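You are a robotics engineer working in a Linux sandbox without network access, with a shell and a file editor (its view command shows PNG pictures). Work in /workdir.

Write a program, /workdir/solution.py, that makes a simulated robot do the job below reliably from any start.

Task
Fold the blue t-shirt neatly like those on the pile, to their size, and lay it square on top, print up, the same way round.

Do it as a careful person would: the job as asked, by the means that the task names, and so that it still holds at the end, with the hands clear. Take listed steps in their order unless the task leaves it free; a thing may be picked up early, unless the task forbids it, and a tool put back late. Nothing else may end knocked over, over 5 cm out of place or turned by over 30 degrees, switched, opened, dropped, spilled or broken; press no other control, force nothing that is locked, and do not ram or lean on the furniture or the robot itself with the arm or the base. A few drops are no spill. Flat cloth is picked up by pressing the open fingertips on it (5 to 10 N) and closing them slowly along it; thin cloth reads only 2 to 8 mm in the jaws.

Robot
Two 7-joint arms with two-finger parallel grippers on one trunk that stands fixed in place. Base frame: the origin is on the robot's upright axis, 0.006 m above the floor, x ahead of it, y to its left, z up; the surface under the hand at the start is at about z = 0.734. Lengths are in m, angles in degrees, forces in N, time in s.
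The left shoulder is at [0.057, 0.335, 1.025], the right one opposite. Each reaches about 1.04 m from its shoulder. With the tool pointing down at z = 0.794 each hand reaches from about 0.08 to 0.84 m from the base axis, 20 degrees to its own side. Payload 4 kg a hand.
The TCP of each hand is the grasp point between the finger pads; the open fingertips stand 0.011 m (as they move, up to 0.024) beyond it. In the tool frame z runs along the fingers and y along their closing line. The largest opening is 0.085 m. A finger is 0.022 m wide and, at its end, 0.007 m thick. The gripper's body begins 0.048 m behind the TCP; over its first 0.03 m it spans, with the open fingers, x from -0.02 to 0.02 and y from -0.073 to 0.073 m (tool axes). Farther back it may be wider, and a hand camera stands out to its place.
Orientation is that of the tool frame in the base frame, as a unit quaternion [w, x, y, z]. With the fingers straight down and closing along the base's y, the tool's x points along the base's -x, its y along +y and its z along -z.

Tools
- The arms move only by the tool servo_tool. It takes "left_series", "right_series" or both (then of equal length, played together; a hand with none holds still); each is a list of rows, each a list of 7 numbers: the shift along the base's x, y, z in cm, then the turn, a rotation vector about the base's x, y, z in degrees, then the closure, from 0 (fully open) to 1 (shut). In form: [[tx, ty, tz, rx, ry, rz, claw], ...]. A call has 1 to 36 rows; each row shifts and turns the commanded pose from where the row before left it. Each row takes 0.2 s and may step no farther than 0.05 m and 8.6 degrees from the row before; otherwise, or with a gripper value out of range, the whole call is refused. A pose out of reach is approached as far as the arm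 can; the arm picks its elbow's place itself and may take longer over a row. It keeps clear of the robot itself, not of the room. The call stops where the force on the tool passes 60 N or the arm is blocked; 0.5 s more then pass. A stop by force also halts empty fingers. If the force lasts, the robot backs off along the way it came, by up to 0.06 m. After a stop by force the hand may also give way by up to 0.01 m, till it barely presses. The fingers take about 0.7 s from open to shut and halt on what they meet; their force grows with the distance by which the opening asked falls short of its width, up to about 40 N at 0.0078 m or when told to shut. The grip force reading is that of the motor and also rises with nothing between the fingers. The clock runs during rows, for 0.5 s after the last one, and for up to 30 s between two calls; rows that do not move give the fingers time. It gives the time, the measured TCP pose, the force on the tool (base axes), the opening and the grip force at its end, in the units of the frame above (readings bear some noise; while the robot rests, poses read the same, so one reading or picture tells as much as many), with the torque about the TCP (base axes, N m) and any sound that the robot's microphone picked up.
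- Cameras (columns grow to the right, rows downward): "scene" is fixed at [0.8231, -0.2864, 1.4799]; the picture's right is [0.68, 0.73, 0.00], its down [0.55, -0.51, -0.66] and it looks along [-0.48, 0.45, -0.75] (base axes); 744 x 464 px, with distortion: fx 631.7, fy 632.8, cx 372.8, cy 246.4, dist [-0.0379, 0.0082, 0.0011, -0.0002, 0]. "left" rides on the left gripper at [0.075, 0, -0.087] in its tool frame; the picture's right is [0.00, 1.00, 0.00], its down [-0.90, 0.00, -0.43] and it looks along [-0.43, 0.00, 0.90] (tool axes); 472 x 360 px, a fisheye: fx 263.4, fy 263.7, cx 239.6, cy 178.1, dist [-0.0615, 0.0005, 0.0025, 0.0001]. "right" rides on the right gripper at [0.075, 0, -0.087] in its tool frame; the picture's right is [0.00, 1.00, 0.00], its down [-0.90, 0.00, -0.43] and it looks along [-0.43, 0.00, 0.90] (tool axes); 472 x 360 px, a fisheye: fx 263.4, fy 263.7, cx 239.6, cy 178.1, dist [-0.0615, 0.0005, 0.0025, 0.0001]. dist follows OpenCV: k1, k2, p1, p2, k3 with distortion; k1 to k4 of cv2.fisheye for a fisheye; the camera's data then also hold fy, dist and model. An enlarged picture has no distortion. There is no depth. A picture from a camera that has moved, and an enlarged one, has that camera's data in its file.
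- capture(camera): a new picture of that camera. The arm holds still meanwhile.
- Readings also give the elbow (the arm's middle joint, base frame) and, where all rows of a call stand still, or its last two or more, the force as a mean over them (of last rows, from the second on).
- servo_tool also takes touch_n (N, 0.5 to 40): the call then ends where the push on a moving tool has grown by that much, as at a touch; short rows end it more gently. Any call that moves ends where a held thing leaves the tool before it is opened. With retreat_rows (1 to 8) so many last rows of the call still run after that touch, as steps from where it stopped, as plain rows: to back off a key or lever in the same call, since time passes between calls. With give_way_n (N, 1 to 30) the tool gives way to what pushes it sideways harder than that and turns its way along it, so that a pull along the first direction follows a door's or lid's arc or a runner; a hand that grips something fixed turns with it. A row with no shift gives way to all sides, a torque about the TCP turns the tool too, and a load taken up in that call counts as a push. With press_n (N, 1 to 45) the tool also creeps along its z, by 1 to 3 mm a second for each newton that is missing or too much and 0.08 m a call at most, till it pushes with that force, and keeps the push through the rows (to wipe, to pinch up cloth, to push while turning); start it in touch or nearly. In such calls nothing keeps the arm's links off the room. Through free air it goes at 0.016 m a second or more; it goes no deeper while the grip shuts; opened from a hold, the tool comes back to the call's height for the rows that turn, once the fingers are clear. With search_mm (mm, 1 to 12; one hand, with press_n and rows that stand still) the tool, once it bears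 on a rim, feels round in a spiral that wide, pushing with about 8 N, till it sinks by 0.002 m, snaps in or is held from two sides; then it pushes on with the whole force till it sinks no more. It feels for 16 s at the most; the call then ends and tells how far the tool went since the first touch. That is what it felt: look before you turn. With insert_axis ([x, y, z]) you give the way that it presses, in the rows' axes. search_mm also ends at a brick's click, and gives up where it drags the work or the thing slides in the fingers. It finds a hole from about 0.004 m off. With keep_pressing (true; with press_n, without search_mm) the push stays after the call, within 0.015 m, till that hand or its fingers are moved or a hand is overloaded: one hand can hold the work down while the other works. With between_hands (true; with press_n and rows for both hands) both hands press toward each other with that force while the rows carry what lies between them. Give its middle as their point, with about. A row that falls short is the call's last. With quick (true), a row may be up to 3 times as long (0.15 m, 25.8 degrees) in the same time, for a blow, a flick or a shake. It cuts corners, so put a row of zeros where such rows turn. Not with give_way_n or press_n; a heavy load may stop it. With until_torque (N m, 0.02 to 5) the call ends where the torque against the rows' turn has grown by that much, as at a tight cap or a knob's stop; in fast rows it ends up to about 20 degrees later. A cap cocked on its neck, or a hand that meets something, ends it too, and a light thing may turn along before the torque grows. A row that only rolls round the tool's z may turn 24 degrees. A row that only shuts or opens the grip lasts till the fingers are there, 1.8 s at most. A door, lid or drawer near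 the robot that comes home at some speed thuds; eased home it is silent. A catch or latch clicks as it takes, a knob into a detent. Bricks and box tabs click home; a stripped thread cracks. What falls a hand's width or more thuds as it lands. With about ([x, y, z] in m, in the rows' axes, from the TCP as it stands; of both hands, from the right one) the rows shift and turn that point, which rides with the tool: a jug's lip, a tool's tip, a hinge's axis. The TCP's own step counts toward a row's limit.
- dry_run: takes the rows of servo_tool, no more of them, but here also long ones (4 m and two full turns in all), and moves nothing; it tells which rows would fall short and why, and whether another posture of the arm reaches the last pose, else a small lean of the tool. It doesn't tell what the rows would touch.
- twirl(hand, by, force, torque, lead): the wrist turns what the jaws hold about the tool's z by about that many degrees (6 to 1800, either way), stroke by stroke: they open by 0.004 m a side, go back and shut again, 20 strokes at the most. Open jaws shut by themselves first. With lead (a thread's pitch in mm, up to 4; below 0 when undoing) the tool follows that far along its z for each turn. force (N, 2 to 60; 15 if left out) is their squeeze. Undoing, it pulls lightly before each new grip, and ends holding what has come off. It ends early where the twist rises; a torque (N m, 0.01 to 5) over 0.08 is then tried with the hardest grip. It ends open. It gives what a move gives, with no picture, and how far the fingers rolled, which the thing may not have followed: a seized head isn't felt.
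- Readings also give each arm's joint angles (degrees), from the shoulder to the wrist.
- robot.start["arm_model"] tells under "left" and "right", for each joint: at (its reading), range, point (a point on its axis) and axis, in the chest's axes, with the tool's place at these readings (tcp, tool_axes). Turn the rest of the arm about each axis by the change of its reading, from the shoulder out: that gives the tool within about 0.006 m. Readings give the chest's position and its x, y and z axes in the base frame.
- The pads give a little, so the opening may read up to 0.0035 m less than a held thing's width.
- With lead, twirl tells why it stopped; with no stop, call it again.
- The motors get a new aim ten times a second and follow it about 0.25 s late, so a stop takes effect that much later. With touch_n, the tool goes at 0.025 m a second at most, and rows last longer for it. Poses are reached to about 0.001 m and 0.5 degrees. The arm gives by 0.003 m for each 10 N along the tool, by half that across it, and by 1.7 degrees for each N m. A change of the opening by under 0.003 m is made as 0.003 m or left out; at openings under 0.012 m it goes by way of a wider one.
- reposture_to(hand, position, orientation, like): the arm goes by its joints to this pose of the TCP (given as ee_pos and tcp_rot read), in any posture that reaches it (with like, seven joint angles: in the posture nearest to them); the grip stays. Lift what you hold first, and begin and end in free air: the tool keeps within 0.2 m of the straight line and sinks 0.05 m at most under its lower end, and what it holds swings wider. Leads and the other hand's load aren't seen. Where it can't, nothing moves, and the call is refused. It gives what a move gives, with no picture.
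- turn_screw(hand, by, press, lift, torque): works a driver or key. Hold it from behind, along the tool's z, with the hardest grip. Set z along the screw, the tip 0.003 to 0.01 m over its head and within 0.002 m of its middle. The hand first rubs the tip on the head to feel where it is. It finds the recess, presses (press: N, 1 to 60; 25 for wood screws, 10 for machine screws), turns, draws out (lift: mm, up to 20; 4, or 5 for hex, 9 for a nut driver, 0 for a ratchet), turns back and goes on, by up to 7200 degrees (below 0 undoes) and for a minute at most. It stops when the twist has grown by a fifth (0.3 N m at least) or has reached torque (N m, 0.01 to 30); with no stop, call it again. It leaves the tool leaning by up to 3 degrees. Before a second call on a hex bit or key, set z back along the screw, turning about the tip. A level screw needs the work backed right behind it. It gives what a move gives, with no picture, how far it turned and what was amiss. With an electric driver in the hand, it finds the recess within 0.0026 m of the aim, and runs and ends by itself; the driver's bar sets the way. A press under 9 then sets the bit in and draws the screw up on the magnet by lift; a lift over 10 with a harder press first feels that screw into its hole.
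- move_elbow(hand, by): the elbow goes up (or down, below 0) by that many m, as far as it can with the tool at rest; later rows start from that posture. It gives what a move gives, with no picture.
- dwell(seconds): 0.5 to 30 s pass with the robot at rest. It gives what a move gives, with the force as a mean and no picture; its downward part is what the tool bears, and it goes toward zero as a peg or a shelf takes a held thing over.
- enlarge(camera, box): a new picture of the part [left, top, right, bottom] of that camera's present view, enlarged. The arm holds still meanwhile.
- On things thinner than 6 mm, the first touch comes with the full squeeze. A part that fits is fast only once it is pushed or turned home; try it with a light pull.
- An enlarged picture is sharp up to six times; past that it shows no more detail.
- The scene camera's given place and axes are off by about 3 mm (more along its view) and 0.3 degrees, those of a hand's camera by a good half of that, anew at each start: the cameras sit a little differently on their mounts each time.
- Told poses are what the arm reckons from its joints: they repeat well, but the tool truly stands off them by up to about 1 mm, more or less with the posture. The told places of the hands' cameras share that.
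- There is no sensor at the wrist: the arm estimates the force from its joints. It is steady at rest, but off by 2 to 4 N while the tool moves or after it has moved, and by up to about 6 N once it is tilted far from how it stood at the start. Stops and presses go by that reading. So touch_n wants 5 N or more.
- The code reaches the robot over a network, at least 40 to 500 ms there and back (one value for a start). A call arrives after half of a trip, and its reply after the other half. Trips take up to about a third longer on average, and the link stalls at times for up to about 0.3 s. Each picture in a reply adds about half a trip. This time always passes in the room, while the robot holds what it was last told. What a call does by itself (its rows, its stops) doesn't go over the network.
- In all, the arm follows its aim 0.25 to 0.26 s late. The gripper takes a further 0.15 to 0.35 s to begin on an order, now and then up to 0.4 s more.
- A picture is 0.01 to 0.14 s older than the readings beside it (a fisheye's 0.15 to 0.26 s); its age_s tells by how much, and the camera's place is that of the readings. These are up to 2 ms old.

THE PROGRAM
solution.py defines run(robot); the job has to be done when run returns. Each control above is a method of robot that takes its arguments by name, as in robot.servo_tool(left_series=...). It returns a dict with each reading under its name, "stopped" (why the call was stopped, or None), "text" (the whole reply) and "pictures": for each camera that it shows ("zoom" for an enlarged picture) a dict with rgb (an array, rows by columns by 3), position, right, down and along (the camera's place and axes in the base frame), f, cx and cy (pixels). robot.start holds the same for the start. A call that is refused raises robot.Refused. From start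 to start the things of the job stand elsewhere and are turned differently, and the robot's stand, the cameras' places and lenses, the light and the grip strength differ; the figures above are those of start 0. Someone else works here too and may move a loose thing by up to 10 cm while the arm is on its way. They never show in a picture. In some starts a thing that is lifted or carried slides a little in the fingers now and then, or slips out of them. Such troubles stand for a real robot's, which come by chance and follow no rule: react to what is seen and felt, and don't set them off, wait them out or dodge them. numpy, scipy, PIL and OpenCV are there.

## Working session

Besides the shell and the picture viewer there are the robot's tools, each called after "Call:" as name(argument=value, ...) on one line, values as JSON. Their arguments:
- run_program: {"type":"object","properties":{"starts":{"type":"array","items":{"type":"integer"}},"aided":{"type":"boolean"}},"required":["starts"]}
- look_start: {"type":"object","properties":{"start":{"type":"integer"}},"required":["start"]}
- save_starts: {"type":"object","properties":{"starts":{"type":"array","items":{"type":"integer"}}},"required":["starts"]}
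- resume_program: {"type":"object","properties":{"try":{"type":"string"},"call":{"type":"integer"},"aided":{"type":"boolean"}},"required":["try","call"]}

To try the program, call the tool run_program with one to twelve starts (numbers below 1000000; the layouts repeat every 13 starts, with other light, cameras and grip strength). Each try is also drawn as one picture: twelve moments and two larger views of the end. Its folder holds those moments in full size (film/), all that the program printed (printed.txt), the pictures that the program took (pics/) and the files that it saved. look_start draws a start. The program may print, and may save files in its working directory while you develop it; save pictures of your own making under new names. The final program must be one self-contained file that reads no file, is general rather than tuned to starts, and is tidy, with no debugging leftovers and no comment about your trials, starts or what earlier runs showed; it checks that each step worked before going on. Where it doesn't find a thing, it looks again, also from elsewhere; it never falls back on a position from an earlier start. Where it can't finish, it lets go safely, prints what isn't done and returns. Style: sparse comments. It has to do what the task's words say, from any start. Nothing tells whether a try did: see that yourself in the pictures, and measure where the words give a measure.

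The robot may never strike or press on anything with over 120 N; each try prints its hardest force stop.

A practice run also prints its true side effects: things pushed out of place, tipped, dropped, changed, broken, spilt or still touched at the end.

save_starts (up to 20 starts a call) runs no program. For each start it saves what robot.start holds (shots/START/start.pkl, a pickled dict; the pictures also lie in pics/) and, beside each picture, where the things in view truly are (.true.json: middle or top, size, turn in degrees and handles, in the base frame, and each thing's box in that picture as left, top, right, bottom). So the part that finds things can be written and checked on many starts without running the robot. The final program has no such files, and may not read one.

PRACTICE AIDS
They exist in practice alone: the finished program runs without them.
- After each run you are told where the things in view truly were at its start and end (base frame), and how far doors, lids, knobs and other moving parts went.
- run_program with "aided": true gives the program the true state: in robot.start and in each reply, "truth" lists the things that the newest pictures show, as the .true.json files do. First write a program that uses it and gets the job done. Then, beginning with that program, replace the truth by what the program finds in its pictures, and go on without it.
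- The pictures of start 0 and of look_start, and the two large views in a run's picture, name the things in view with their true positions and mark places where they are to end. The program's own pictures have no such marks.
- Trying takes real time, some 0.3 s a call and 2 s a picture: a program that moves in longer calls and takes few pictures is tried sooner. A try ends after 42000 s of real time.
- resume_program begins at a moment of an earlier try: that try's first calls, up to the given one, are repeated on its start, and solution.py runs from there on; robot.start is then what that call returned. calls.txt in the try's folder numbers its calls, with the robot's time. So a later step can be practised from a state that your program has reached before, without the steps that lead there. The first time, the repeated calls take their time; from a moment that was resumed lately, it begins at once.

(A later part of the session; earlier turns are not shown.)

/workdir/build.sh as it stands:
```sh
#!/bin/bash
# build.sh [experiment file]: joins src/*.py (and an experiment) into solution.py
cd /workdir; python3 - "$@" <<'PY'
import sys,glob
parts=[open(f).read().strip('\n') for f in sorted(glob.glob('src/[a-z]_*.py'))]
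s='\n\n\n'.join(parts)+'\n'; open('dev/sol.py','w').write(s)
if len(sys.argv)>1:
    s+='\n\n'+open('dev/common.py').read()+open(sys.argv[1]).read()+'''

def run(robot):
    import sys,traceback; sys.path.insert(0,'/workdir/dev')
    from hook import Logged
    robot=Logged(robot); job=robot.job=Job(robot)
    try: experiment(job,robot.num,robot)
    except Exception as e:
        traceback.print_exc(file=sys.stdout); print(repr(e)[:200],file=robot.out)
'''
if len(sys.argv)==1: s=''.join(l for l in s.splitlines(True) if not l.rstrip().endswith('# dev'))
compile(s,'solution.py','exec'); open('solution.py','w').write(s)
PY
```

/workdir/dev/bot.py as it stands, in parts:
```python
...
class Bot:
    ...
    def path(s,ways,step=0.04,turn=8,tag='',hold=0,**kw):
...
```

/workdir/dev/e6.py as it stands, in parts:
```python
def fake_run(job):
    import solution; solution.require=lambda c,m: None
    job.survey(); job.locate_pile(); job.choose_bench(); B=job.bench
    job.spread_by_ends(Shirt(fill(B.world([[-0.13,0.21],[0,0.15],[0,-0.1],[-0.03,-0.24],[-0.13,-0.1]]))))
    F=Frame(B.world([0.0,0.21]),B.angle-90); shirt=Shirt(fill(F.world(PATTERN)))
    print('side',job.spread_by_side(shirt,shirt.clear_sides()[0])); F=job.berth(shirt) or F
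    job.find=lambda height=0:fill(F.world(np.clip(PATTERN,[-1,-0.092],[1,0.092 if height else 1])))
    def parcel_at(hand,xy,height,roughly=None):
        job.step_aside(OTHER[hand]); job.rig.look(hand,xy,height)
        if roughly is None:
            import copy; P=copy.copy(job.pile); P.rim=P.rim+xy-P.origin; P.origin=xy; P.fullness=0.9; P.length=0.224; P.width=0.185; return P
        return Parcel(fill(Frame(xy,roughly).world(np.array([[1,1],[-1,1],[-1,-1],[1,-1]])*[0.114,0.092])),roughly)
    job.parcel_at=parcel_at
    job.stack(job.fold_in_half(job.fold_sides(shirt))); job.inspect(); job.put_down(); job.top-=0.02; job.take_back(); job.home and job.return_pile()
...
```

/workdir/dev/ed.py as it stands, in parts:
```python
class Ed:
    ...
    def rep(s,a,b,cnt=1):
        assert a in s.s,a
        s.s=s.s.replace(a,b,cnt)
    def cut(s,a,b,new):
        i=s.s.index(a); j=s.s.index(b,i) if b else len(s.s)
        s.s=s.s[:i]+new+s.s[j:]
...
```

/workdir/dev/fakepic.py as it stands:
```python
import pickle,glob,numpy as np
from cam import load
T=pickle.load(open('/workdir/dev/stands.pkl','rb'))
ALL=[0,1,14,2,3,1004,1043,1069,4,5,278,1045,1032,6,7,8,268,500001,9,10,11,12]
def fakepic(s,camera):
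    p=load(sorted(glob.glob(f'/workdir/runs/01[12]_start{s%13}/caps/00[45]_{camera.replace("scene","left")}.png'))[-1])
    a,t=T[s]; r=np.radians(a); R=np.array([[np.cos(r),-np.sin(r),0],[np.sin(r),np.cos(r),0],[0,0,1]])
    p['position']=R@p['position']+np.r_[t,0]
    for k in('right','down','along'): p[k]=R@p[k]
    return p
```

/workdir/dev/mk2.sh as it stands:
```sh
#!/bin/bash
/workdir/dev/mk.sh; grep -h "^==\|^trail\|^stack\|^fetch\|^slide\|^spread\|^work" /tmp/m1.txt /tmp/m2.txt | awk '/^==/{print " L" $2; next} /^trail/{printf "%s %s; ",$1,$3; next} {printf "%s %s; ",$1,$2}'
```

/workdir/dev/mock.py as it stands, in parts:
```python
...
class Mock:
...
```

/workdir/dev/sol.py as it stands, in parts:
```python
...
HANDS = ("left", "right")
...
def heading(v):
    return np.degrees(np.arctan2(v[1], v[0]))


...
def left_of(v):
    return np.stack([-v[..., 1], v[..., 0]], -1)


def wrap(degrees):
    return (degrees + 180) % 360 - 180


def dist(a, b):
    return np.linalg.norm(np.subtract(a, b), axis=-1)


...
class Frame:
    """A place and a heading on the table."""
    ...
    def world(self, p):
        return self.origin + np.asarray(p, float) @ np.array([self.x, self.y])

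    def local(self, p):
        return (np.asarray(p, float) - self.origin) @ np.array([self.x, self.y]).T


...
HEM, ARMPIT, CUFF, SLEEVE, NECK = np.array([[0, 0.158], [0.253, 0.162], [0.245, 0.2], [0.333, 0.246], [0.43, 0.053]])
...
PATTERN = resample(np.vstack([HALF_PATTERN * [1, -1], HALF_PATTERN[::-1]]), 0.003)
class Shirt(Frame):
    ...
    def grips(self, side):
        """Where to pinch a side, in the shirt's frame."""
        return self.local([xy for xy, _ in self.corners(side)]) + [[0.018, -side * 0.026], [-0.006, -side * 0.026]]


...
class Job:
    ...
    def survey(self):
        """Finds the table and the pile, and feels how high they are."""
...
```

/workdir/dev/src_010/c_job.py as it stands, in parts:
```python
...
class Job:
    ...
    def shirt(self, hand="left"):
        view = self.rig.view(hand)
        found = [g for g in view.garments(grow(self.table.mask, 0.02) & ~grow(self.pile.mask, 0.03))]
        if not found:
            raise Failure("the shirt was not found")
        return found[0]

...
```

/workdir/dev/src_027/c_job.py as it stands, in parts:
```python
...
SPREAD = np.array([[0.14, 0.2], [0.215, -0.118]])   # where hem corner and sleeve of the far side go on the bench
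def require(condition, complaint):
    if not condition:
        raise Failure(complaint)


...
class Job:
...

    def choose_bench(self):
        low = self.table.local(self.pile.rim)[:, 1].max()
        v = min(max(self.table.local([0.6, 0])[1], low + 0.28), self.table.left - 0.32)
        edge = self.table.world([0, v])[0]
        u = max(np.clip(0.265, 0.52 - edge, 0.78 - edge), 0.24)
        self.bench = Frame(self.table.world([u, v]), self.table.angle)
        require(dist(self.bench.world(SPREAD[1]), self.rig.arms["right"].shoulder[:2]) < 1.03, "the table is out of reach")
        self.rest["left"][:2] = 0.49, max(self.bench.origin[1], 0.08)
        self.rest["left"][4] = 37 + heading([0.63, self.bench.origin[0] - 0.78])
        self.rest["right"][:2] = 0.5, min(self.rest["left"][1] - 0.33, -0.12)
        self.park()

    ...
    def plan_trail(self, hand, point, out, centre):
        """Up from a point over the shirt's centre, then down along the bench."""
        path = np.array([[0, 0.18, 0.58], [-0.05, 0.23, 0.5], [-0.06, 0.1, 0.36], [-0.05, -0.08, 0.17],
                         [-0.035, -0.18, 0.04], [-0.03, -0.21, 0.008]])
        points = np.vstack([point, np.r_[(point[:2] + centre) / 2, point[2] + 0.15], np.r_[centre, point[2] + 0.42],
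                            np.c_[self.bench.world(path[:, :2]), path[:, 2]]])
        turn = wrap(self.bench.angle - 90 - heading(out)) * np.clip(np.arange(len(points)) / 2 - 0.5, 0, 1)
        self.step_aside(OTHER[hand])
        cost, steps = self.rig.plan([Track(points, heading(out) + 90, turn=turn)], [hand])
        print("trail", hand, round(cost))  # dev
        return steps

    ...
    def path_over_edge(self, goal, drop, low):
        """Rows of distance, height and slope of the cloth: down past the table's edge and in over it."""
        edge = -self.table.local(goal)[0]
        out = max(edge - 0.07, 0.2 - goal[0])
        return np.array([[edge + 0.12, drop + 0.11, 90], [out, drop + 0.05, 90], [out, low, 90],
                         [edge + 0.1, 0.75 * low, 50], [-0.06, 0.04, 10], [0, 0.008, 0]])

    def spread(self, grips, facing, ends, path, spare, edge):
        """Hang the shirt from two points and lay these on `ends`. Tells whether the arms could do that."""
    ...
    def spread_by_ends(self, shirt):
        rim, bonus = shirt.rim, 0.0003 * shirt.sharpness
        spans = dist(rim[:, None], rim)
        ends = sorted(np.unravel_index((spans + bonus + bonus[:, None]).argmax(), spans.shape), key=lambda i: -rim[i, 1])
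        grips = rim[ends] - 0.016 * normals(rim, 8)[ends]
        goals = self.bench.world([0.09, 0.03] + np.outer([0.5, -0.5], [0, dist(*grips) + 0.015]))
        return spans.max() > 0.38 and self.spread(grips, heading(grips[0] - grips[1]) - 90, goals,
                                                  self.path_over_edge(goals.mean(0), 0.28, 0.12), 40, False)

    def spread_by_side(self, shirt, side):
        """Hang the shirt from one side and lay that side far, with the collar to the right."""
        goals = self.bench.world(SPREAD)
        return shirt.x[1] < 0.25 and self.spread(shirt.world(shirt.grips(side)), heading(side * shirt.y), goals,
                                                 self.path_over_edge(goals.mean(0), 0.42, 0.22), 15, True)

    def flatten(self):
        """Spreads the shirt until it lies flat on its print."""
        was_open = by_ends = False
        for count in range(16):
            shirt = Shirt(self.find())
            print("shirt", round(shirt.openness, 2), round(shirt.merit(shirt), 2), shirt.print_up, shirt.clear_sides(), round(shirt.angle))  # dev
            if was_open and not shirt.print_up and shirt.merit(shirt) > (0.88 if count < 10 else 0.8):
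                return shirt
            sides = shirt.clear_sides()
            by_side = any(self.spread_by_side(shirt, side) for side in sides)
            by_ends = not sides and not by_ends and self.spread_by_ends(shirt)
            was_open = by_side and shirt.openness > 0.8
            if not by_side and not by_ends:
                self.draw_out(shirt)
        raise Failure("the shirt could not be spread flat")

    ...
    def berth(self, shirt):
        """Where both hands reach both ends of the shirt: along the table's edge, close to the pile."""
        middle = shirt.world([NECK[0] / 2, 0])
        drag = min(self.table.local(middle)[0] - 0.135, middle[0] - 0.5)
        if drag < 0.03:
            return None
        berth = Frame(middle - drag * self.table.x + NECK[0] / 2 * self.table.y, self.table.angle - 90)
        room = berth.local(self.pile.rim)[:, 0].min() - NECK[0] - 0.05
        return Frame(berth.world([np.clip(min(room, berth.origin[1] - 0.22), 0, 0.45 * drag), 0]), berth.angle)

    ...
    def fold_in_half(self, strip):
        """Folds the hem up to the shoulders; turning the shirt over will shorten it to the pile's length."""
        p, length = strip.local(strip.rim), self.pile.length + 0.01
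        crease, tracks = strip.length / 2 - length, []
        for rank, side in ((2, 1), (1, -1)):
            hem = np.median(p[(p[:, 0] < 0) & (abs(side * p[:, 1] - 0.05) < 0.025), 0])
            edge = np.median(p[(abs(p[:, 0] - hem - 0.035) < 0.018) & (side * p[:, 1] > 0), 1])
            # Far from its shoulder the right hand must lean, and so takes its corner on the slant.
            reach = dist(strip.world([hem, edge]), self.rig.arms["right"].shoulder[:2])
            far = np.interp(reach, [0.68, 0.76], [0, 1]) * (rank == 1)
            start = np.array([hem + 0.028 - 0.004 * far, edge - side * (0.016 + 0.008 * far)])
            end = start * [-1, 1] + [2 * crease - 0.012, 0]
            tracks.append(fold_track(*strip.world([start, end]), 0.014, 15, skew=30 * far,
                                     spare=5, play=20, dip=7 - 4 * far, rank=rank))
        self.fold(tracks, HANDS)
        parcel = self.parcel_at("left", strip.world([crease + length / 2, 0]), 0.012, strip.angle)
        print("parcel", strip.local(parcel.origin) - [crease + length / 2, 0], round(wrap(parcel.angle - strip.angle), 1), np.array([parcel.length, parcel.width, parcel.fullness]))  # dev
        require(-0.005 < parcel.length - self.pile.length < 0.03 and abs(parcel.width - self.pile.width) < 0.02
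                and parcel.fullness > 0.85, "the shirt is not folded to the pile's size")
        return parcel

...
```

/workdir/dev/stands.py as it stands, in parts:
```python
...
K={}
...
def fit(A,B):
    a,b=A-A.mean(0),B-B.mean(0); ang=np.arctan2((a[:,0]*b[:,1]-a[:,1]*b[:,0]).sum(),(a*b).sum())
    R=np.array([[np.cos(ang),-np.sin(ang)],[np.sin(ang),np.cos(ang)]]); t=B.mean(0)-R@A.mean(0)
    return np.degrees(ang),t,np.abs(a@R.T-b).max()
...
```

View /workdir/v/m.png

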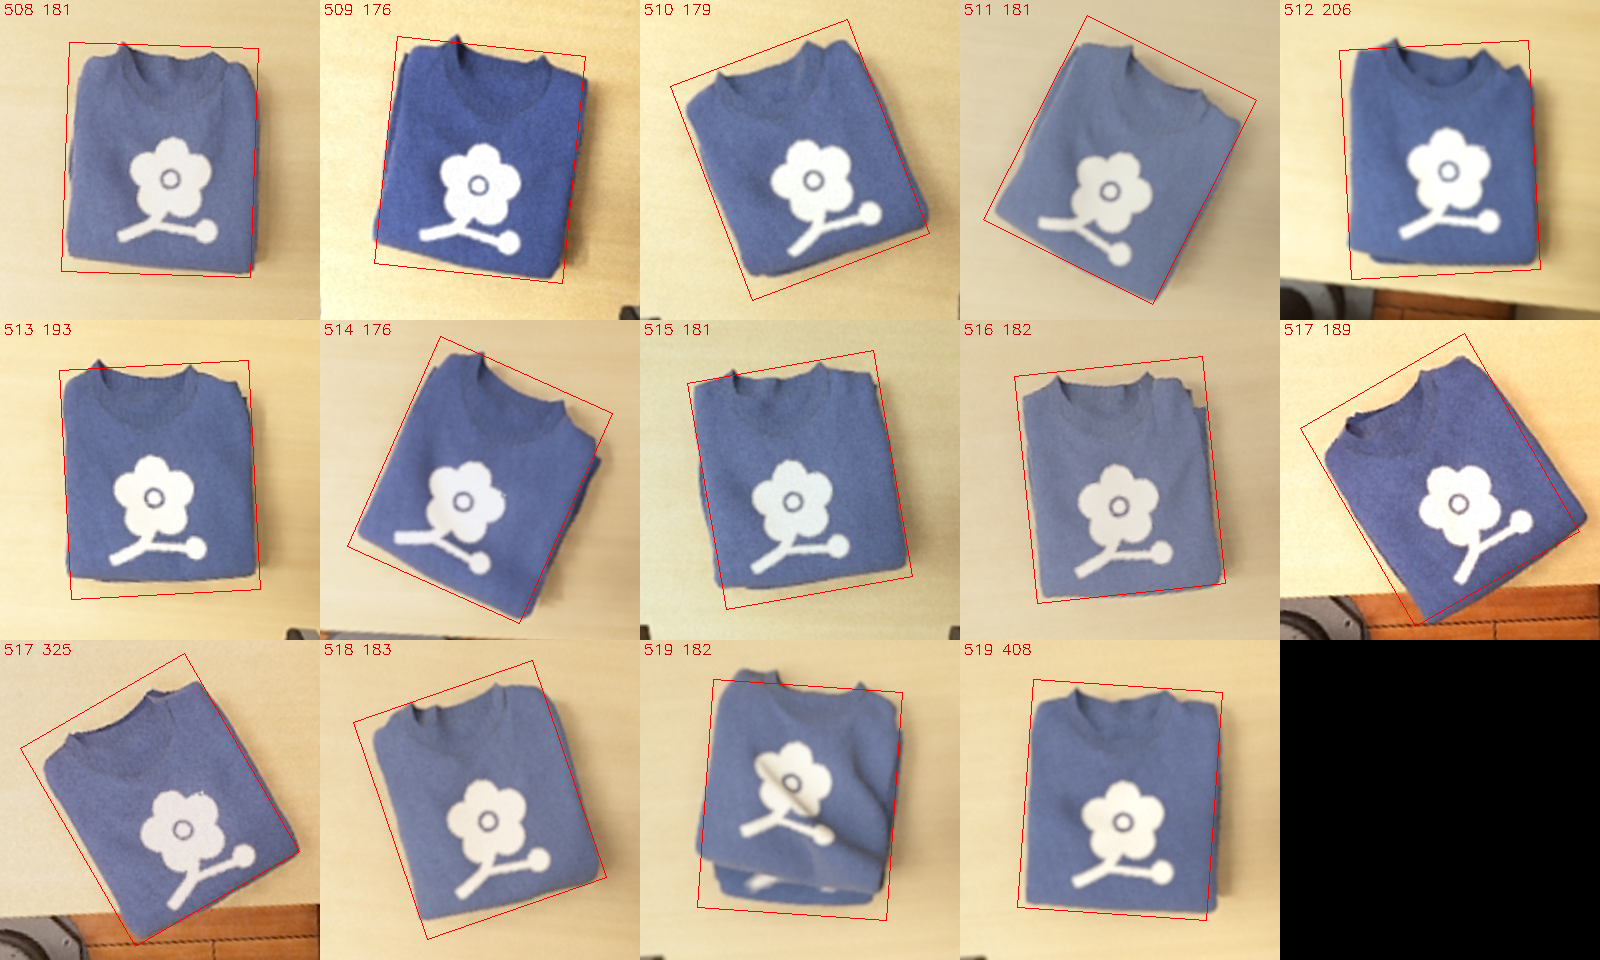

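```bash
cd /workdir && cat dev/stands.py | head -30; python3 dev/stands.py 1 0.01 | cut -c1-220; cat dev/mock.py
```

```text
# stand of each start against the base start of its layout, from the shirt's true keypoints
import glob,re,collections,json,sys
import numpy as np
def keys(things):
    t=[t for t in things or [] if 'neck' in t]
    return np.array(t[0]['own_corners']+[t[0]['neck']])[:,:2] if t else None
def allthings(d):
    out={}
    for f in glob.glob(d+'/pics/000*.true.json'):
        for t in json.load(open(f))['things']: out[(t['name'],round(t['centre'][2],2))]=t
    return list(out.values())
K={}
for d in glob.glob('/workdir/shots/*'):
    k=keys(allthings(d))
    if k is not None: K[int(d.split('/')[-1])]=k
for d in sorted(glob.glob('/workdir/runs/0*_start*')):
    s=int(d.split('start')[1]); fs=sorted(glob.glob(d+'/caps/*.json'))
    if fs and s not in K:
        try: k=keys(json.loads(json.load(open(fs[0]))['truth']))
        except Exception: k=None
        if k is not None: K[s]=k
def fit(A,B):
    a,b=A-A.mean(0),B-B.mean(0); ang=np.arctan2((a[:,0]*b[:,1]-a[:,1]*b[:,0]).sum(),(a*b).sum())
    R=np.array([[np.cos(ang),-np.sin(ang)],[np.sin(ang),np.cos(ang)]]); t=B.mean(0)-R@A.mean(0)
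    return np.degrees(ang),t,np.abs(a@R.T-b).max()
if __name__=='__main__':
  for L in range(13):
    S=sorted(s for s in K if s%13==L)
    out=[]
    for s in S[1:]:
0 16
1 12 14:(-0.20,0.00,0) 274:(-0.20,0.00,0) 352:(-0.20,0.00,0) 1002:(-0.20,0.00,0) 1015:(-0.20,0.00,0) 1028:(-0.20,0.00,0) 1041:(-0.20,0.00,0) 500007:(-0.20,0.00,0)
2 11
3 15 1004:(0.11,0.09,0) 1043:(0.10,-0.01,0) 1056:(0.10,-0.01,0) 1069:(-0.24,0.08,-0) 1082:(0.11,0.09,0)
4 13
5 20 278:(-0.15,-0.03,-0) 291:(-0.15,-0.03,-0) 356:(-0.12,0.27,-45) 1032:(0.02,0.20,-0) 1045:(-0.12,0.27,-45) 1058:(-0.12,0.27,-45) 1071:(0.02,0.20,-0) 1084:(0.02,0.20,-0) 1097:(0.02,0.20,-0) 1136:(-0.12,0.27,-45) 500011
6 13
7 11
8 17 268:(0.05,-0.10,-0) 294:(0.05,-0.10,-0) 307:(0.15,-0.10,0) 500001:(0.15,-0.10,0)
9 12
10 23
11 11
12 12
# kinematic stand-in: checks rows and joint limits, shows a fixed top view
import os,sys,glob,pickle; sys.path[:0]=['/workdir/dev']
sys.path.insert(0,'/workdir')
import numpy as np
from solution import *
from fakepic import fakepic
class Mock:
    class Refused(Exception): pass
    def __init__(s,i):
        s.start=pickle.load(open(f'/workdir/shots/{i if os.path.exists(f"/workdir/shots/{i}") else i%13}/start.pkl','rb')); s.i=i; s.t=0
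        s.arms={h:Arm(s.start['arm_model'][h],np.array(s.start['chest position'])) for h in HANDS}
        s.q={h:np.radians(s.start[h+'_joint angles']) for h in HANDS}; s.c={h:0 for h in HANDS}; s.ey=9; s.gap=1
    def state(s,stopped=None):
        r={'stopped':stopped,'text':'','clock':s.t}
        for h in HANDS:
            p,R,P,_=s.arms[h].forward(s.q[h]); x,y,z,w=Rotation.from_matrix(R).as_quat()
            r.update({h+'_ee_pos':p.tolist(),h+'_tcp_rot':[w,x,y,z],h+'_elbow':P[3].tolist(),h+'_gripper_width':max(0.005,0.085*(1-s.c[h])),h+'_grasp_force':30,h+'_force':[0,0,0],h+'_joint angles':np.degrees(s.q[h]).tolist()})
        return r
    def dwell(s,seconds): return s.state()
    def reposture_to(s,hand,position,orientation,like):
        s.q[hand]=np.radians(like); assert dist(s.arms[hand].forward(s.q[hand])[0],position)<0.003; return s.state()
    def move_elbow(s,hand,by):
        a=s.arms[hand]; q=s.q[hand]; p,R,_,_=a.forward(q)
        for _ in range(60):
            y,Ry,P,A=a.forward(q); J=np.vstack([np.cross(A,y-P).T,A.T]); n=np.linalg.svd(J)[2][-1]; g=np.cross(A[:3],P[3]-P[:3])[:,2]@n[:3]
            q=q+np.clip(2*g,-.05,.05)*n+np.linalg.pinv(J)@np.r_[p-y,Rotation.from_matrix(R@Ry.T).as_rotvec()]
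        s.q[hand]=q; s.t+=2; return s.state()
    def capture(s,camera):
        return {'pictures':{camera:fakepic(s.i,camera)}}
    def servo_tool(s,quick=False,touch_n=None,**kw):
        import traceback
        who='/'.join(f.name for f in traceback.extract_stack()[:-1] if f.filename.endswith('solution.py') and f.name not in('go','move','experiment'))
        hs=[h for h in HANDS if h+'_series' in kw]; tg={h:list(s.arms[h].forward(s.q[h])[:2]) for h in hs}; said=set()
        for k in range(len(kw[hs[0]+'_series'])):
            s.t+=0.2
            for h in hs:
                row=np.array(kw[h+'_series'][k]); m=3 if quick else 1; a=s.arms[h]
                assert dist(row[:3],0)<=5*m and dist(row[3:6],0)<=8.6*m and 0<=row[6]<=1,row
                tg[h]=[tg[h][0]+row[:3]/100,Rotation.from_rotvec(row[3:6],degrees=True).as_matrix()@tg[h][1]]; s.c[h]=row[6]; q=s.q[h]
                for _ in range(6):
                    y,Ry,P,A=a.forward(q); e=np.r_[tg[h][0]-y,Rotation.from_matrix(tg[h][1]@Ry.T).as_rotvec()]
                    J=np.vstack([np.cross(A,y-P).T,A.T]); q=q+J.T@np.linalg.solve(J@J.T+1e-5*np.eye(6),e)
                s.q[h]=q; bad=(q<a.range[:,0]+0.03)|(q>a.range[:,1]-0.03)
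                if (bad.any() or dist(e,0)>0.003) and h not in said: said.add(h); print('  LIMIT',who,h,k,np.degrees(q).round(),y.round(2))
                if h=='right' and hasattr(s.job,'table'):
                    w=P[3,1]
                    if w<s.ey: s.ey=w; s.eyw=who+str(k)
                if touch_n and len(hs)==1 and y[2]<(0.762 if h=='left' else 0.805): return s.state('touch')
            B=[]
            for h in HANDS:
                p,R,P,_=s.arms[h].forward(s.q[h]); B.append(np.vstack([p+HAND_BALLS[:,:3]@R.T]+[a+t*(b-a) for a,b in((P[5],P[3]),(P[3],P[1])) for t in(0,.33,.66)]))
            r=np.minimum(RADII,0.055); G=dist(B[0][:,None],B[1][None])-r-r[:,None]; g=G.min(); s.gap=min(s.gap,g)
            if g<0.012 and 'g' not in said: said.add('g'); print('  CLOSE',who,k,round(g,3),np.unravel_index(G.argmin(),G.shape))
        s.t+=1
        if os.environ.get("Q"): print(who,*[np.degrees(s.q[h]).round().astype(int) for h in hs])
        return s.state()
if __name__=='__main__':
    import time,json; np.set_printoptions(precision=3,suppress=True,legacy='1.25')
    for i in map(int,sys.argv[1:] or range(13)):
        import solution; solution.common_height=lambda *a:0.78
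        m=Mock(i); j=Job(m); m.fake=1; m.job=j; m.truth=[{'own_corners':np.random.rand(4,3).tolist(),'neck':[0,0,0]}]; t=time.time()
        try: experiment(j,i,m)
        except Failure as e: print(repr(e))
        print('==',i,j.bench.origin.round(2),round(m.t),'wall',round(m.ey,2),m.eyw,round(j.table.world([0,j.table.right])[1],2),round(m.gap,3),round(time.time()-t))
```

View /workdir/runs/025_start1045/film.png

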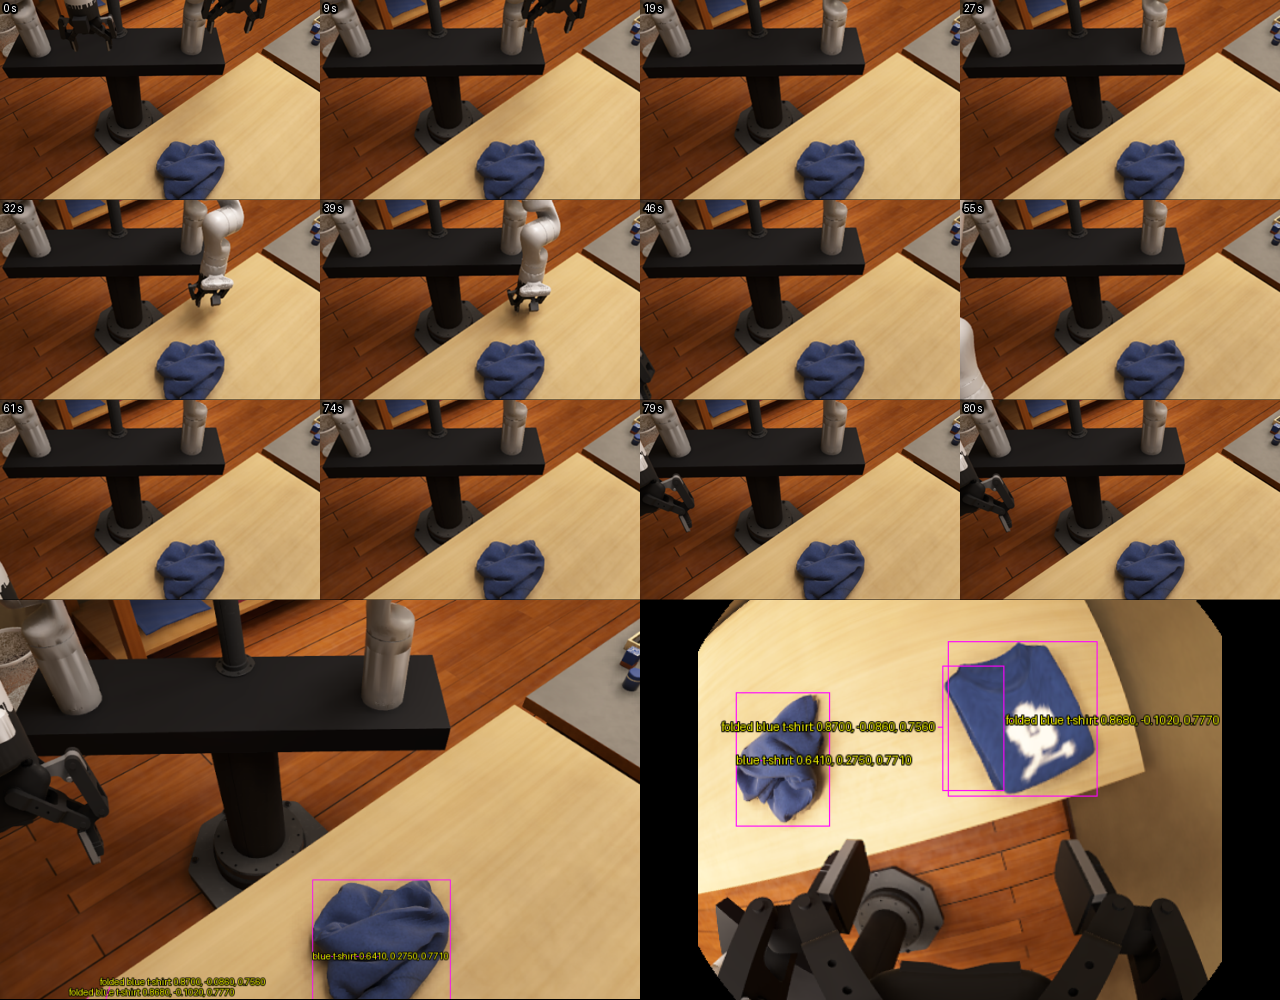

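Call:
save_starts(starts=[2605,2618,2631,2644,2657,2670,2683,2696,2709,2722,2735,2748,2761,2774,2787,2800,2813,2826,2839,2852])

```text
shots/2605: start.pkl, pics/000_scene.true.json, pics/000_right.true.json, pics/000_left.true.json
shots/2618: start.pkl, pics/000_scene.true.json, pics/000_right.true.json, pics/000_left.true.json
shots/2631: start.pkl, pics/000_scene.true.json, pics/000_right.true.json, pics/000_left.true.json
shots/2644: start.pkl, pics/000_scene.true.json, pics/000_right.true.json, pics/000_left.true.json
shots/2657: start.pkl, pics/000_scene.true.json, pics/000_right.true.json, pics/000_left.true.json
shots/2670: start.pkl, pics/000_scene.true.json, pics/000_right.true.json, pics/000_left.true.json
shots/2683: start.pkl, pics/000_scene.true.json, pics/000_right.true.json, pics/000_left.true.json
shots/2696: start.pkl, pics/000_scene.true.json, pics/000_right.true.json, pics/000_left.true.json
shots/2709: start.pkl, pics/000_scene.true.json, pics/000_right.true.json, pics/000_left.true.json
shots/2722: start.pkl, pics/000_scene.true.json, pics/000_right.true.json, pics/000_left.true.json
shots/2735: start.pkl, pics/000_scene.true.json, pics/000_right.true.json, pics/000_left.true.json
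shots/2748: start.pkl, pics/000_scene.true.json, pics/000_right.true.json, pics/000_left.true.json
shots/2761: start.pkl, pics/000_scene.true.json, pics/000_right.true.json, pics/000_left.true.json
shots/2774: start.pkl, pics/000_scene.true.json, pics/000_right.true.json, pics/000_left.true.json
shots/2787: start.pkl, pics/000_scene.true.json, pics/000_right.true.json, pics/000_left.true.json
shots/2800: start.pkl, pics/000_scene.true.json, pics/000_right.true.json, pics/000_left.true.json
shots/2813: start.pkl, pics/000_scene.true.json, pics/000_right.true.json, pics/000_left.true.json
shots/2826: start.pkl, pics/000_scene.true.json, pics/000_right.true.json, pics/000_left.true.json
shots/2839: start.pkl, pics/000_scene.true.json, pics/000_right.true.json, pics/000_left.true.json
shots/2852: start.pkl, pics/000_scene.true.json, pics/000_right.true.json, pics/000_left.true.json
```

Call:
save_starts(starts=[2603,2616,2629,2642,2655,2668,2681,2694,2707,2720,2733,2746,2759,2772,2785,2798,2811,2824,2837,2850])

```text
shots/2603: start.pkl, pics/000_scene.true.json, pics/000_right.true.json, pics/000_left.true.json
shots/2616: start.pkl, pics/000_scene.true.json, pics/000_right.true.json, pics/000_left.true.json
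shots/2629: start.pkl, pics/000_scene.true.json, pics/000_right.true.json, pics/000_left.true.json
shots/2642: start.pkl, pics/000_scene.true.json, pics/000_right.true.json, pics/000_left.true.json
shots/2655: start.pkl, pics/000_scene.true.json, pics/000_right.true.json, pics/000_left.true.json
shots/2668: start.pkl, pics/000_scene.true.json, pics/000_right.true.json, pics/000_left.true.json
shots/2681: start.pkl, pics/000_scene.true.json, pics/000_right.true.json, pics/000_left.true.json
shots/2694: start.pkl, pics/000_scene.true.json, pics/000_right.true.json, pics/000_left.true.json
shots/2707: start.pkl, pics/000_scene.true.json, pics/000_right.true.json, pics/000_left.true.json
shots/2720: start.pkl, pics/000_scene.true.json, pics/000_right.true.json, pics/000_left.true.json
shots/2733: start.pkl, pics/000_scene.true.json, pics/000_right.true.json, pics/000_left.true.json
shots/2746: start.pkl, pics/000_scene.true.json, pics/000_right.true.json, pics/000_left.true.json
shots/2759: start.pkl, pics/000_scene.true.json, pics/000_right.true.json, pics/000_left.true.json
shots/2772: start.pkl, pics/000_scene.true.json, pics/000_right.true.json, pics/000_left.true.json
shots/2785: start.pkl, pics/000_scene.true.json, pics/000_right.true.json, pics/000_left.true.json
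shots/2798: start.pkl, pics/000_scene.true.json, pics/000_right.true.json, pics/000_left.true.json
shots/2811: start.pkl, pics/000_scene.true.json, pics/000_right.true.json, pics/000_left.true.json
shots/2824: start.pkl, pics/000_scene.true.json, pics/000_right.true.json, pics/000_left.true.json
shots/2837: start.pkl, pics/000_scene.true.json, pics/000_right.true.json, pics/000_left.true.json
shots/2850: start.pkl, pics/000_scene.true.json, pics/000_right.true.json, pics/000_left.true.json
```

Call:
save_starts(starts=[2608,2621,2634,2647,2660,2673,2686,2699,2712,2725,2601,2614,2627,2640,2653,2666,2679,2692,2705,2718])

```text
shots/2608: start.pkl, pics/000_scene.true.json, pics/000_right.true.json, pics/000_left.true.json
shots/2621: start.pkl, pics/000_scene.true.json, pics/000_right.true.json, pics/000_left.true.json
shots/2634: start.pkl, pics/000_scene.true.json, pics/000_right.true.json, pics/000_left.true.json
shots/2647: start.pkl, pics/000_scene.true.json, pics/000_right.true.json, pics/000_left.true.json
shots/2660: start.pkl, pics/000_scene.true.json, pics/000_right.true.json, pics/000_left.true.json
shots/2673: start.pkl, pics/000_scene.true.json, pics/000_right.true.json, pics/000_left.true.json
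shots/2686: start.pkl, pics/000_scene.true.json, pics/000_right.true.json, pics/000_left.true.json
shots/2699: start.pkl, pics/000_scene.true.json, pics/000_right.true.json, pics/000_left.true.json
shots/2712: start.pkl, pics/000_scene.true.json, pics/000_right.true.json, pics/000_left.true.json
shots/2725: start.pkl, pics/000_scene.true.json, pics/000_right.true.json, pics/000_left.true.json
shots/2601: start.pkl, pics/000_scene.true.json, pics/000_right.true.json, pics/000_left.true.json
shots/2614: start.pkl, pics/000_scene.true.json, pics/000_right.true.json, pics/000_left.true.json
shots/2627: start.pkl, pics/000_scene.true.json, pics/000_right.true.json, pics/000_left.true.json
shots/2640: start.pkl, pics/000_scene.true.json, pics/000_right.true.json, pics/000_left.true.json
shots/2653: start.pkl, pics/000_scene.true.json, pics/000_right.true.json, pics/000_left.true.json
shots/2666: start.pkl, pics/000_scene.true.json, pics/000_right.true.json, pics/000_left.true.json
shots/2679: start.pkl, pics/000_scene.true.json, pics/000_right.true.json, pics/000_left.true.json
shots/2692: start.pkl, pics/000_scene.true.json, pics/000_right.true.json, pics/000_left.true.json
shots/2705: start.pkl, pics/000_scene.true.json, pics/000_right.true.json, pics/000_left.true.json
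shots/2718: start.pkl, pics/000_scene.true.json, pics/000_right.true.json, pics/000_left.true.json
```

```bash
cd /workdir && cat > dev/st2.py <<'E'
import sys; sys.path.insert(0,'dev')
from stands import *
for L in range(13):
    S=sorted(s for s in K if s%13==L); G=collections.defaultdict(list)
    for s in S:
        a,t,e=fit(K[s],K[S[0]]); G[(round(a)+0,*[round(float(x)/0.02)*2+0 for x in t+0.003])].append(s)
    print(L,len(S),*[f'{k}:{len(v)} {v[:5]}' for k,v in G.items()][:8] if len(G)>1 else '',sep='\n   ' if len(G)>1 else ' ')
E
python3 dev/st2.py; cat dev/fakepic.py; awk '/^== 1045/{exit} {print}' /tmp/m2.txt | cut -c1-260
```

```text
0 16
1
   22
   (0, 0, 0):7 [1, 261, 287, 339, 2640]
   (0, -20, 0):15 [14, 274, 352, 1002, 1015]
2 11
3
   35
   (0, 0, 0):25 [3, 16, 263, 276, 289]
   (0, 12, 10):5 [1004, 1082, 2603, 2629, 2668]
   (0, 10, 0):4 [1043, 1056, 2798, 2824]
   (0, -24, 8):1 [1069]
4 13
5
   40
   (0, 0, 0):17 [5, 18, 265, 317, 1006]
   (0, -16, -2):3 [278, 291, 2605]
   (-45, -12, 26):7 [356, 1045, 1058, 1136, 2618]
   (0, 2, 20):13 [1032, 1071, 1084, 1097, 2683]
6 13
7 11
8
   27
   (0, 0, 0):19 [8, 281, 346, 1009, 1022]
   (0, 6, -10):6 [268, 294, 2608, 2647, 2660]
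   (0, 16, -10):2 [307, 500001]
9 12
10 23
11 11
12 12
import pickle,glob,numpy as np
from cam import load
T=pickle.load(open('/workdir/dev/stands.pkl','rb'))
ALL=[0,1,14,2,3,1004,1043,1069,4,5,278,1045,1032,6,7,8,268,500001,9,10,11,12]
def fakepic(s,camera):
    p=load(sorted(glob.glob(f'/workdir/runs/01[12]_start{s%13}/caps/00[45]_{camera.replace("scene","left")}.png'))[-1])
    a,t=T[s]; r=np.radians(a); R=np.array([[np.cos(r),-np.sin(r),0],[np.sin(r),np.cos(r),0],[0,0,1]])
    p['position']=R@p['position']+np.r_[t,0]
    for k in('right','down','along'): p[k]=R@p[k]
    return p
pile [ 0.04   0.862 -0.103 47.531  0.228  0.189  0.914]
pile [ 0.039  0.863 -0.103 47.576  0.229  0.189  0.912]
spread 116 ['left', 'right'] [ True  True]
pinch 0 l off 2.0 lean -2 w 5.0 g 30 r off 2.0 lean 35 w 5.0 g 30
spread 1653 ['left', 'right'] [ True  True]
side False
berth [ 0.01  -0.13   0.016]
work 14
pinch 0 l off 2.0 lean -0 w 5.0 g 30 r off 2.0 lean 1 w 5.0 g 30
crease [ 0.     0.001  0.05  -0.094 -0.094  0.002]
work 52
pinch 0 l off 2.0 lean -1 w 5.0 g 30 r off 2.0 lean 53 w 5.0 g 30
strip [-0.087  0.432  0.186  0.966]
work 10
pinch 0 r off 2.0 lean 2 w 5.0 g 30
pinch 0 l off 2.0 lean -0 w 5.0 g 30
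parcel [-0.  0.] 0.0 [0.231 0.186 0.988]
pile [ 0.039  0.863 -0.103 47.576  0.224  0.185  0.9  ]
stack 574 0.062
 left 209(19,4) 207(1,9) 227(27,-14) 225(46,-19) 204(12,-0) 176(45,63) 177(16,18) 151(22,5) 122(32,-5) 122(30,-2) 121(29,-2) 121(27,-3) 123(29,-2) 123(29,-1) 121(35,1) 119(40,2)
  right 190(13,36) 198(22,16) 197(8,11) 200(26,1) 211(52,-19) 190(18,38) 164(8,47) 141(17,26) 115(21,13) 114(23,10) 114(23,10) 114(29,16) 112(35,18) 112(36,20) 107(50,23) 106(52,24)
  CLOSE fake_run/stack/pinch 2 0.009 (6, 7)
  CLOSE fake_run/stack/pinch/seize/close_on 1 0.002 (6, 5)
  CLOSE fake_run/stack/pinch/seize/close_on 2 0.01 (6, 3)
pinch 0 l off 2.0 lean 5 w 5.0 g 30
  CLOSE fake_run/stack/pinch 0 0.003 (6, 3)
  LIMIT fake_run/stack/pinch/seize/close_on right 3 [ 27.  81.   8.   0. -14.  84. -10.] [0.76 0.07 0.84]
  LIMIT fake_run/stack/pinch/seize/close_on right 0 [ 27.  89.  14.  -5. -19.  84. -11.] [0.76 0.06 0.76]
  LIMIT fake_run/stack/pinch/seize/close_on right 0 [ 33.  67.  14.  49. -22.  55.   1.] [0.76 0.06 0.76]
  CLOSE fake_run/stack/pinch/seize/close_on 0 -0.026 (1, 3)
pinch 0 r off 0.7 lean 11 w 5.0 g 30
  CLOSE fake_run/stack/follow 0 0.002 (4, 3)
sag 0.1 -0.0035
  CLOSE fake_run/stack/follow 2 -0.024 (6, 8)
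laid [  0.004   0.    -20.     -0.05   -0.05 ]
felt 0.02151686778312532
trail right 35
pinch 0 r off 2.0 lean 32 w 5.0 g 30
```

```bash
cd /workdir && PYTHONPATH=dev python3 - <<'E'
from ed import Ed
with Ed('c_job.py') as e:
    e.rep('''        require(dist(self.bench.world(SPREAD[1]), self.rig.arms["right"].shoulder[:2]) < 1.03, "the table is out of reach")
''','''        if dist(self.bench.world(SPREAD[1]), self.rig.arms["right"].shoulder[:2]) > 1.03:
            self.bench = Frame(self.bench.world([-0.01, 0.1]), self.table.angle - 10)
            self.bench.y = -self.bench.y
''')
    e.rep('''    def choose_bench(self):
''','''    def choose_bench(self):
        """The place to work at; it is mirrored where only the left hand reaches the far sleeve."""
''')
    e.rep('wrap(self.bench.angle - 90 - heading(out))','wrap(heading(-self.bench.y) - heading(out))')
    e.rep('''        ends = sorted(np.unravel_index((spans + bonus + bonus[:, None]).argmax(), spans.shape), key=lambda i: -rim[i, 1])
''','''        ends = np.unravel_index((spans + bonus + bonus[:, None]).argmax(), spans.shape)
        ends = sorted(ends, key=lambda i: -rim[i] @ left)
''')
    e.rep('rim, bonus = shirt.rim, 0.0003 * shirt.sharpness','rim, bonus, left = shirt.rim, 0.0003 * shirt.sharpness, left_of(self.bench.x)')
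    e.rep('self.bench.world([0.09, 0.03] + np.outer([0.5, -0.5], [0, dist(*grips) + 0.015]))','self.bench.world([0.09, 0.03]) + np.outer([0.5, -0.5], (dist(*grips) + 0.015) * left)')
    e.rep('with the collar to the right."""','with the collar towards the bench\'s -y."""')
    e.cut('        return shirt.x[1] < 0.25 and','    def flatten','''        grips, path = shirt.world(shirt.grips(side)), self.path_over_edge(goals.mean(0), 0.42, 0.22)
        return shirt.x @ self.bench.y < 0.25 and self.spread(grips, heading(side * shirt.y), goals, path, 15, True)

''')
    e.rep('''        middle = shirt.world([NECK[0] / 2, 0])
''','''        middle, along = shirt.world([NECK[0] / 2, 0]), np.sign(shirt.x @ self.table.y) * self.table.y
''')
    e.rep('Frame(middle - drag * self.table.x + NECK[0] / 2 * self.table.y, self.table.angle - 90)','Frame(middle - drag * self.table.x - NECK[0] / 2 * along, heading(along))')
    e.rep('''        crease, tracks = strip.length / 2 - length, []
        for rank, side in ((2, 1), (1, -1)):''','''        crease, near, tracks = strip.length / 2 - length, -np.sign(strip.y[0]), []
        for rank, side in ((2, -near), (1, near)):''')
for f in ('dev/e6.py',):
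    s=open(f).read()
    s=s.replace("F=Frame(B.world([0.0,0.21]),B.angle-90)","F=Frame(B.world([0.0,0.21]),heading(-B.y)); m=np.sign(B.y[1])")
    s=s.replace("np.clip(PATTERN,[-1,-0.092],[1,0.092 if height else 1])","np.clip(PATTERN,[-1,-0.092],[1,0.092 if height else 1])*[1,m]")
    open(f,'w').write(s)
E
./build.sh dev/e6.py; A="1045" B="0" dev/mk2.sh; cut -c1-260 /tmp/m1.txt
```

```text
  LIMIT fake_run/stack/pinch/seize/close_on right 4 [ 70.  78.   7.  14.   1.  85. -16.] [0.36 0.36 0.8 ]
  LIMIT fake_run/stack/pinch/seize/close_on right 0 [ 69.  88.   9.  -3.  -1.  91. -16.] [0.36 0.36 0.76]
  LIMIT fake_run/stack/pinch/seize/close_on right 0 [ 70.  82.   9.  10.  -1.  84. -16.] [0.36 0.35 0.76]
== 1045 [0.64 0.34] 255 wall -0.39 fake_run/stack/follow2 -0.37 0.018 13
== 0 [0.63 0.23] 257 wall -0.37 fake_run/survey/locate_pile/parcel_at/step_aside/travel0 -0.53 0.015 9
spread 46; spread 175; work 8; work 25; work 5; stack 191; trail 33;  L1045
spread 24; spread 84; work 4; work 10; work 72; stack 27; trail 36;  L0
pile [ 0.04   0.862 -0.103 47.531  0.228  0.189  0.914]
pile [ 0.039  0.863 -0.103 47.576  0.229  0.189  0.912]
spread 46 ['left', 'right'] [ True  True]
pinch 0 l off 2.0 lean -2 w 5.0 g 30 r off 2.0 lean 5 w 5.0 g 30
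spread 175 ['right', 'left'] [ True  True]
pinch 0 r off 2.0 lean 3 w 5.0 g 30 l off 2.0 lean -5 w 5.0 g 30
side True
berth [-0.018  0.082  9.993]
work 8
pinch 0 r off 2.0 lean -1 w 5.0 g 30 l off 2.0 lean -4 w 5.0 g 30
crease [-0.    -0.001 -0.033  0.094  0.094  0.001]
work 25
pinch 0 r off 2.0 lean 43 w 5.0 g 30 l off 2.0 lean -3 w 5.0 g 30
strip [0.044 0.432 0.186 0.968]
work 5
pinch 0 r off 2.0 lean 0 w 5.0 g 30
pinch 0 l off 2.0 lean -0 w 5.0 g 30
parcel [-0.    -0.001] -0.1 [0.232 0.186 0.985]
pile [ 0.039  0.863 -0.103 47.576  0.224  0.185  0.9  ]
stack 191 0.062
 left 204(1,-6) 204(2,-7) 204(-3,-6) 204(-1,-5) 204(-0,-5) 204(2,-5) 237(8,-4) 269(18,-2) 281(33,-4) 281(33,2) 285(32,3) 289(31,2) 292(31,2) 292(31,2) 296(36,3) 295(41,4)
  right 231(-2,22) 218(-2,24) 233(9,1) 232(6,7) 232(5,9) 232(7,13) 266(8,9) 300(13,12) 323(21,20) 323(19,23) 325(21,24) 328(28,26) 329(34,28) 329(36,28) 324(49,26) 325(51,34)
pinch 0 l off 2.0 lean -1 w 5.0 g 30
  LIMIT fake_run/stack/pinch/seize/close_on right 4 [ 70.  78.   7.  14.   1.  85. -16.] [0.36 0.36 0.8 ]
  LIMIT fake_run/stack/pinch/seize/close_on right 0 [ 69.  88.   9.  -3.  -1.  91. -16.] [0.36 0.36 0.76]
  LIMIT fake_run/stack/pinch/seize/close_on right 0 [ 70.  82.   9.  10.  -1.  84. -16.] [0.36 0.35 0.76]
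pinch 0 r off 1.7 lean 6 w 5.0 g 30
  LIMIT fake_run/stack/follow right 0 [ 64.  94.   9. -26.  -4. 104. -13.] [0.39 0.34 0.8 ]
sag 0.07 -0.0335
  LIMIT fake_run/stack/follow right 0 [ 53.  81.   6. -39.  -8. 123.  -2.] [0.46 0.25 1.02]
  LIMIT fake_run/stack/follow right 0 [ -7.  83.  15. -34. -39. 107. 130.] [ 0.82 -0.26  1.  ]
  LIMIT fake_run/stack/release right 0 [  3. 101.  15. -30. -36.  68. 139.] [ 0.94 -0.12  0.83]
  LIMIT fake_run/stack/release/part right 0 [  7. 100.  15. -27. -33.  51. 134.] [ 0.99 -0.08  0.87]
  LIMIT fake_run/stack/park/travel right 0 [  4.  95.  15. -37. -35.  65. 117.] [ 0.96 -0.09  0.98]
  LIMIT fake_run/inspect/parcel_at/step_aside/travel right 0 [ 28.  59.   8. -58.  10. 156. -16.] [ 0.5  -0.12  1.27]
  LIMIT fake_run/inspect/parcel_at/look/travel right 0 [ 26.  64.   6. -58.   8. 150. -14.] [ 0.55 -0.12  1.24]
laid [  0.004   0.    -20.     -0.05   -0.05 ]
  LIMIT fake_run/inspect/park/travel right 0 [ 17.  76.   1. -43.   1. 118.  -3.] [ 0.76 -0.12  1.12]
  LIMIT fake_run/put_down right 0 [ 28.  59.   8. -58.   9. 156. -17.] [ 0.5  -0.12  1.27]
  LIMIT fake_run/put_down/part right 0 [ 24.  59.   7. -61.   8. 158. -14.] [ 0.5  -0.15  1.27]
  LIMIT fake_run/put_down/park/travel right 0 [ 25.  59.   7. -60.   8. 158. -14.] [ 0.5  -0.14  1.27]
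  LIMIT fake_run/take_back/step_aside/travel right 0 [ 28.  59.   8. -58.   9. 156. -17.] [ 0.5  -0.12  1.27]
  LIMIT fake_run/take_back/feel right 0 [ 27.  64.   7. -61.   8. 153. -16.] [ 0.53 -0.11  1.24]
  LIMIT fake_run/take_back/feel right 0 [ 19. 103.   2. -45.  -2.  87.  -1.] [ 0.87 -0.04  0.85]
  LIMIT fake_run/take_back/feel right 0 [ 19. 107.   2. -47.  -2.  84.  -1.] [ 0.87 -0.04  0.8 ]
  LIMIT fake_run/take_back/feel right 0 [ 19. 103.   2. -46.  -2.  86.  -1.] [ 0.87 -0.04  0.84]
felt 0.02151686778311333
  LIMIT fake_run/take_back/plan_trail/step_aside/travel right 0 [ 19.  94.   2. -40.  -2.  90.  -0.] [ 0.87 -0.04  0.92]
trail right 33
  LIMIT fake_run/take_back/pinch/travel right 0 [ 18.  94.   2. -39.  -3.  90.   3.] [ 0.87 -0.04  0.93]
  LIMIT fake_run/take_back/pinch/seize/close_on right 0 [ 16.  92.   1. -32. -10.  87.  19.] [ 0.87 -0.05  0.91]
  LIMIT fake_run/take_back/pinch/seize/close_on right 0 [ 15. 100.  -0. -32. -11.  82.  20.] [ 0.87 -0.05  0.81]
  LIMIT fake_run/take_back/pinch/seize/close_on right 0 [ 15. 100.  -0. -32. -11.  82.  20.] [ 0.87 -0.05  0.81]
pinch 0 r off 2.0 lean 31 w 5.0 g 30
  LIMIT fake_run/take_back/trail/follow right 0 [ 15.  98.  -0. -37. -11.  87.  20.] [ 0.86 -0.05  0.86]
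  LIMIT fake_run/take_back/trail/shake right 0 [ 29.  78.  15. -55. -19.  91.  64.] [0.71 0.17 1.24]
  LIMIT fake_run/take_back/trail/follow right 0 [ 29.  64.  13. -33. -22.  93.  69.] [0.7  0.14 1.29]
  LIMIT fake_run/take_back/trail/release right 0 [ 57. 106.  21. -32. -14.  56.  46.] [0.5  0.5  0.78]
  LIMIT fake_run/take_back/trail/release/part right 0 [ 57. 101.  20. -34. -15.  62.  48.] [0.5  0.5  0.85]
  LIMIT fake_run/take_back/trail/park/travel right 0 [ 54.  96.  18. -45. -15.  80.  39.] [0.5  0.44 0.96]
== 1045 [0.64 0.34] 255 wall -0.39 fake_run/stack/follow2 -0.37 0.018 13
```

```bash
cd /workdir && cat > /tmp/g.py <<'E'
import sys; sys.path[:0]=['/workdir/dev','/workdir']
from mock import *
np.set_printoptions(precision=3,suppress=True)
m=Mock(1045); j=Job(m); m.job=j; j.survey(); j.choose_bench(); T=j.table
print(T.origin,T.angle,T.left,T.right,T.depth)
for h in HANDS: a=j.rig.arms[h]; print(h,T.local(a.shoulder[:2]),a.upper,a.fore,a.hand)
print('pile',T.local(j.pile.origin),T.local(j.pile.rim).min(0),T.local(j.pile.rim).max(0),'bench',T.local(j.bench.origin),T.local(j.bench.world(SPREAD)),T.local([0.36,0.36]))
E
python3 /tmp/g.py
```

```text
pile [ 0.04   0.862 -0.103 47.531  0.228  0.189  0.914]
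[0.358 0.285] 38.516929626464844 0.42531936323969644 -0.8335852202052604 0.693008914078909
left [-0.202  0.216] 0.4207751418513218 0.3143497574358854 0.30950001615508854
right [-0.616 -0.301] 0.4207258727485154 0.31438638647371486 0.30950016155084625
pile [ 0.153 -0.617] [ 0.037 -0.722] [ 0.271 -0.509] bench [ 0.255 -0.129] [[ 0.358 -0.35 ]
 [ 0.487 -0.05 ]] [0.048 0.057]
```

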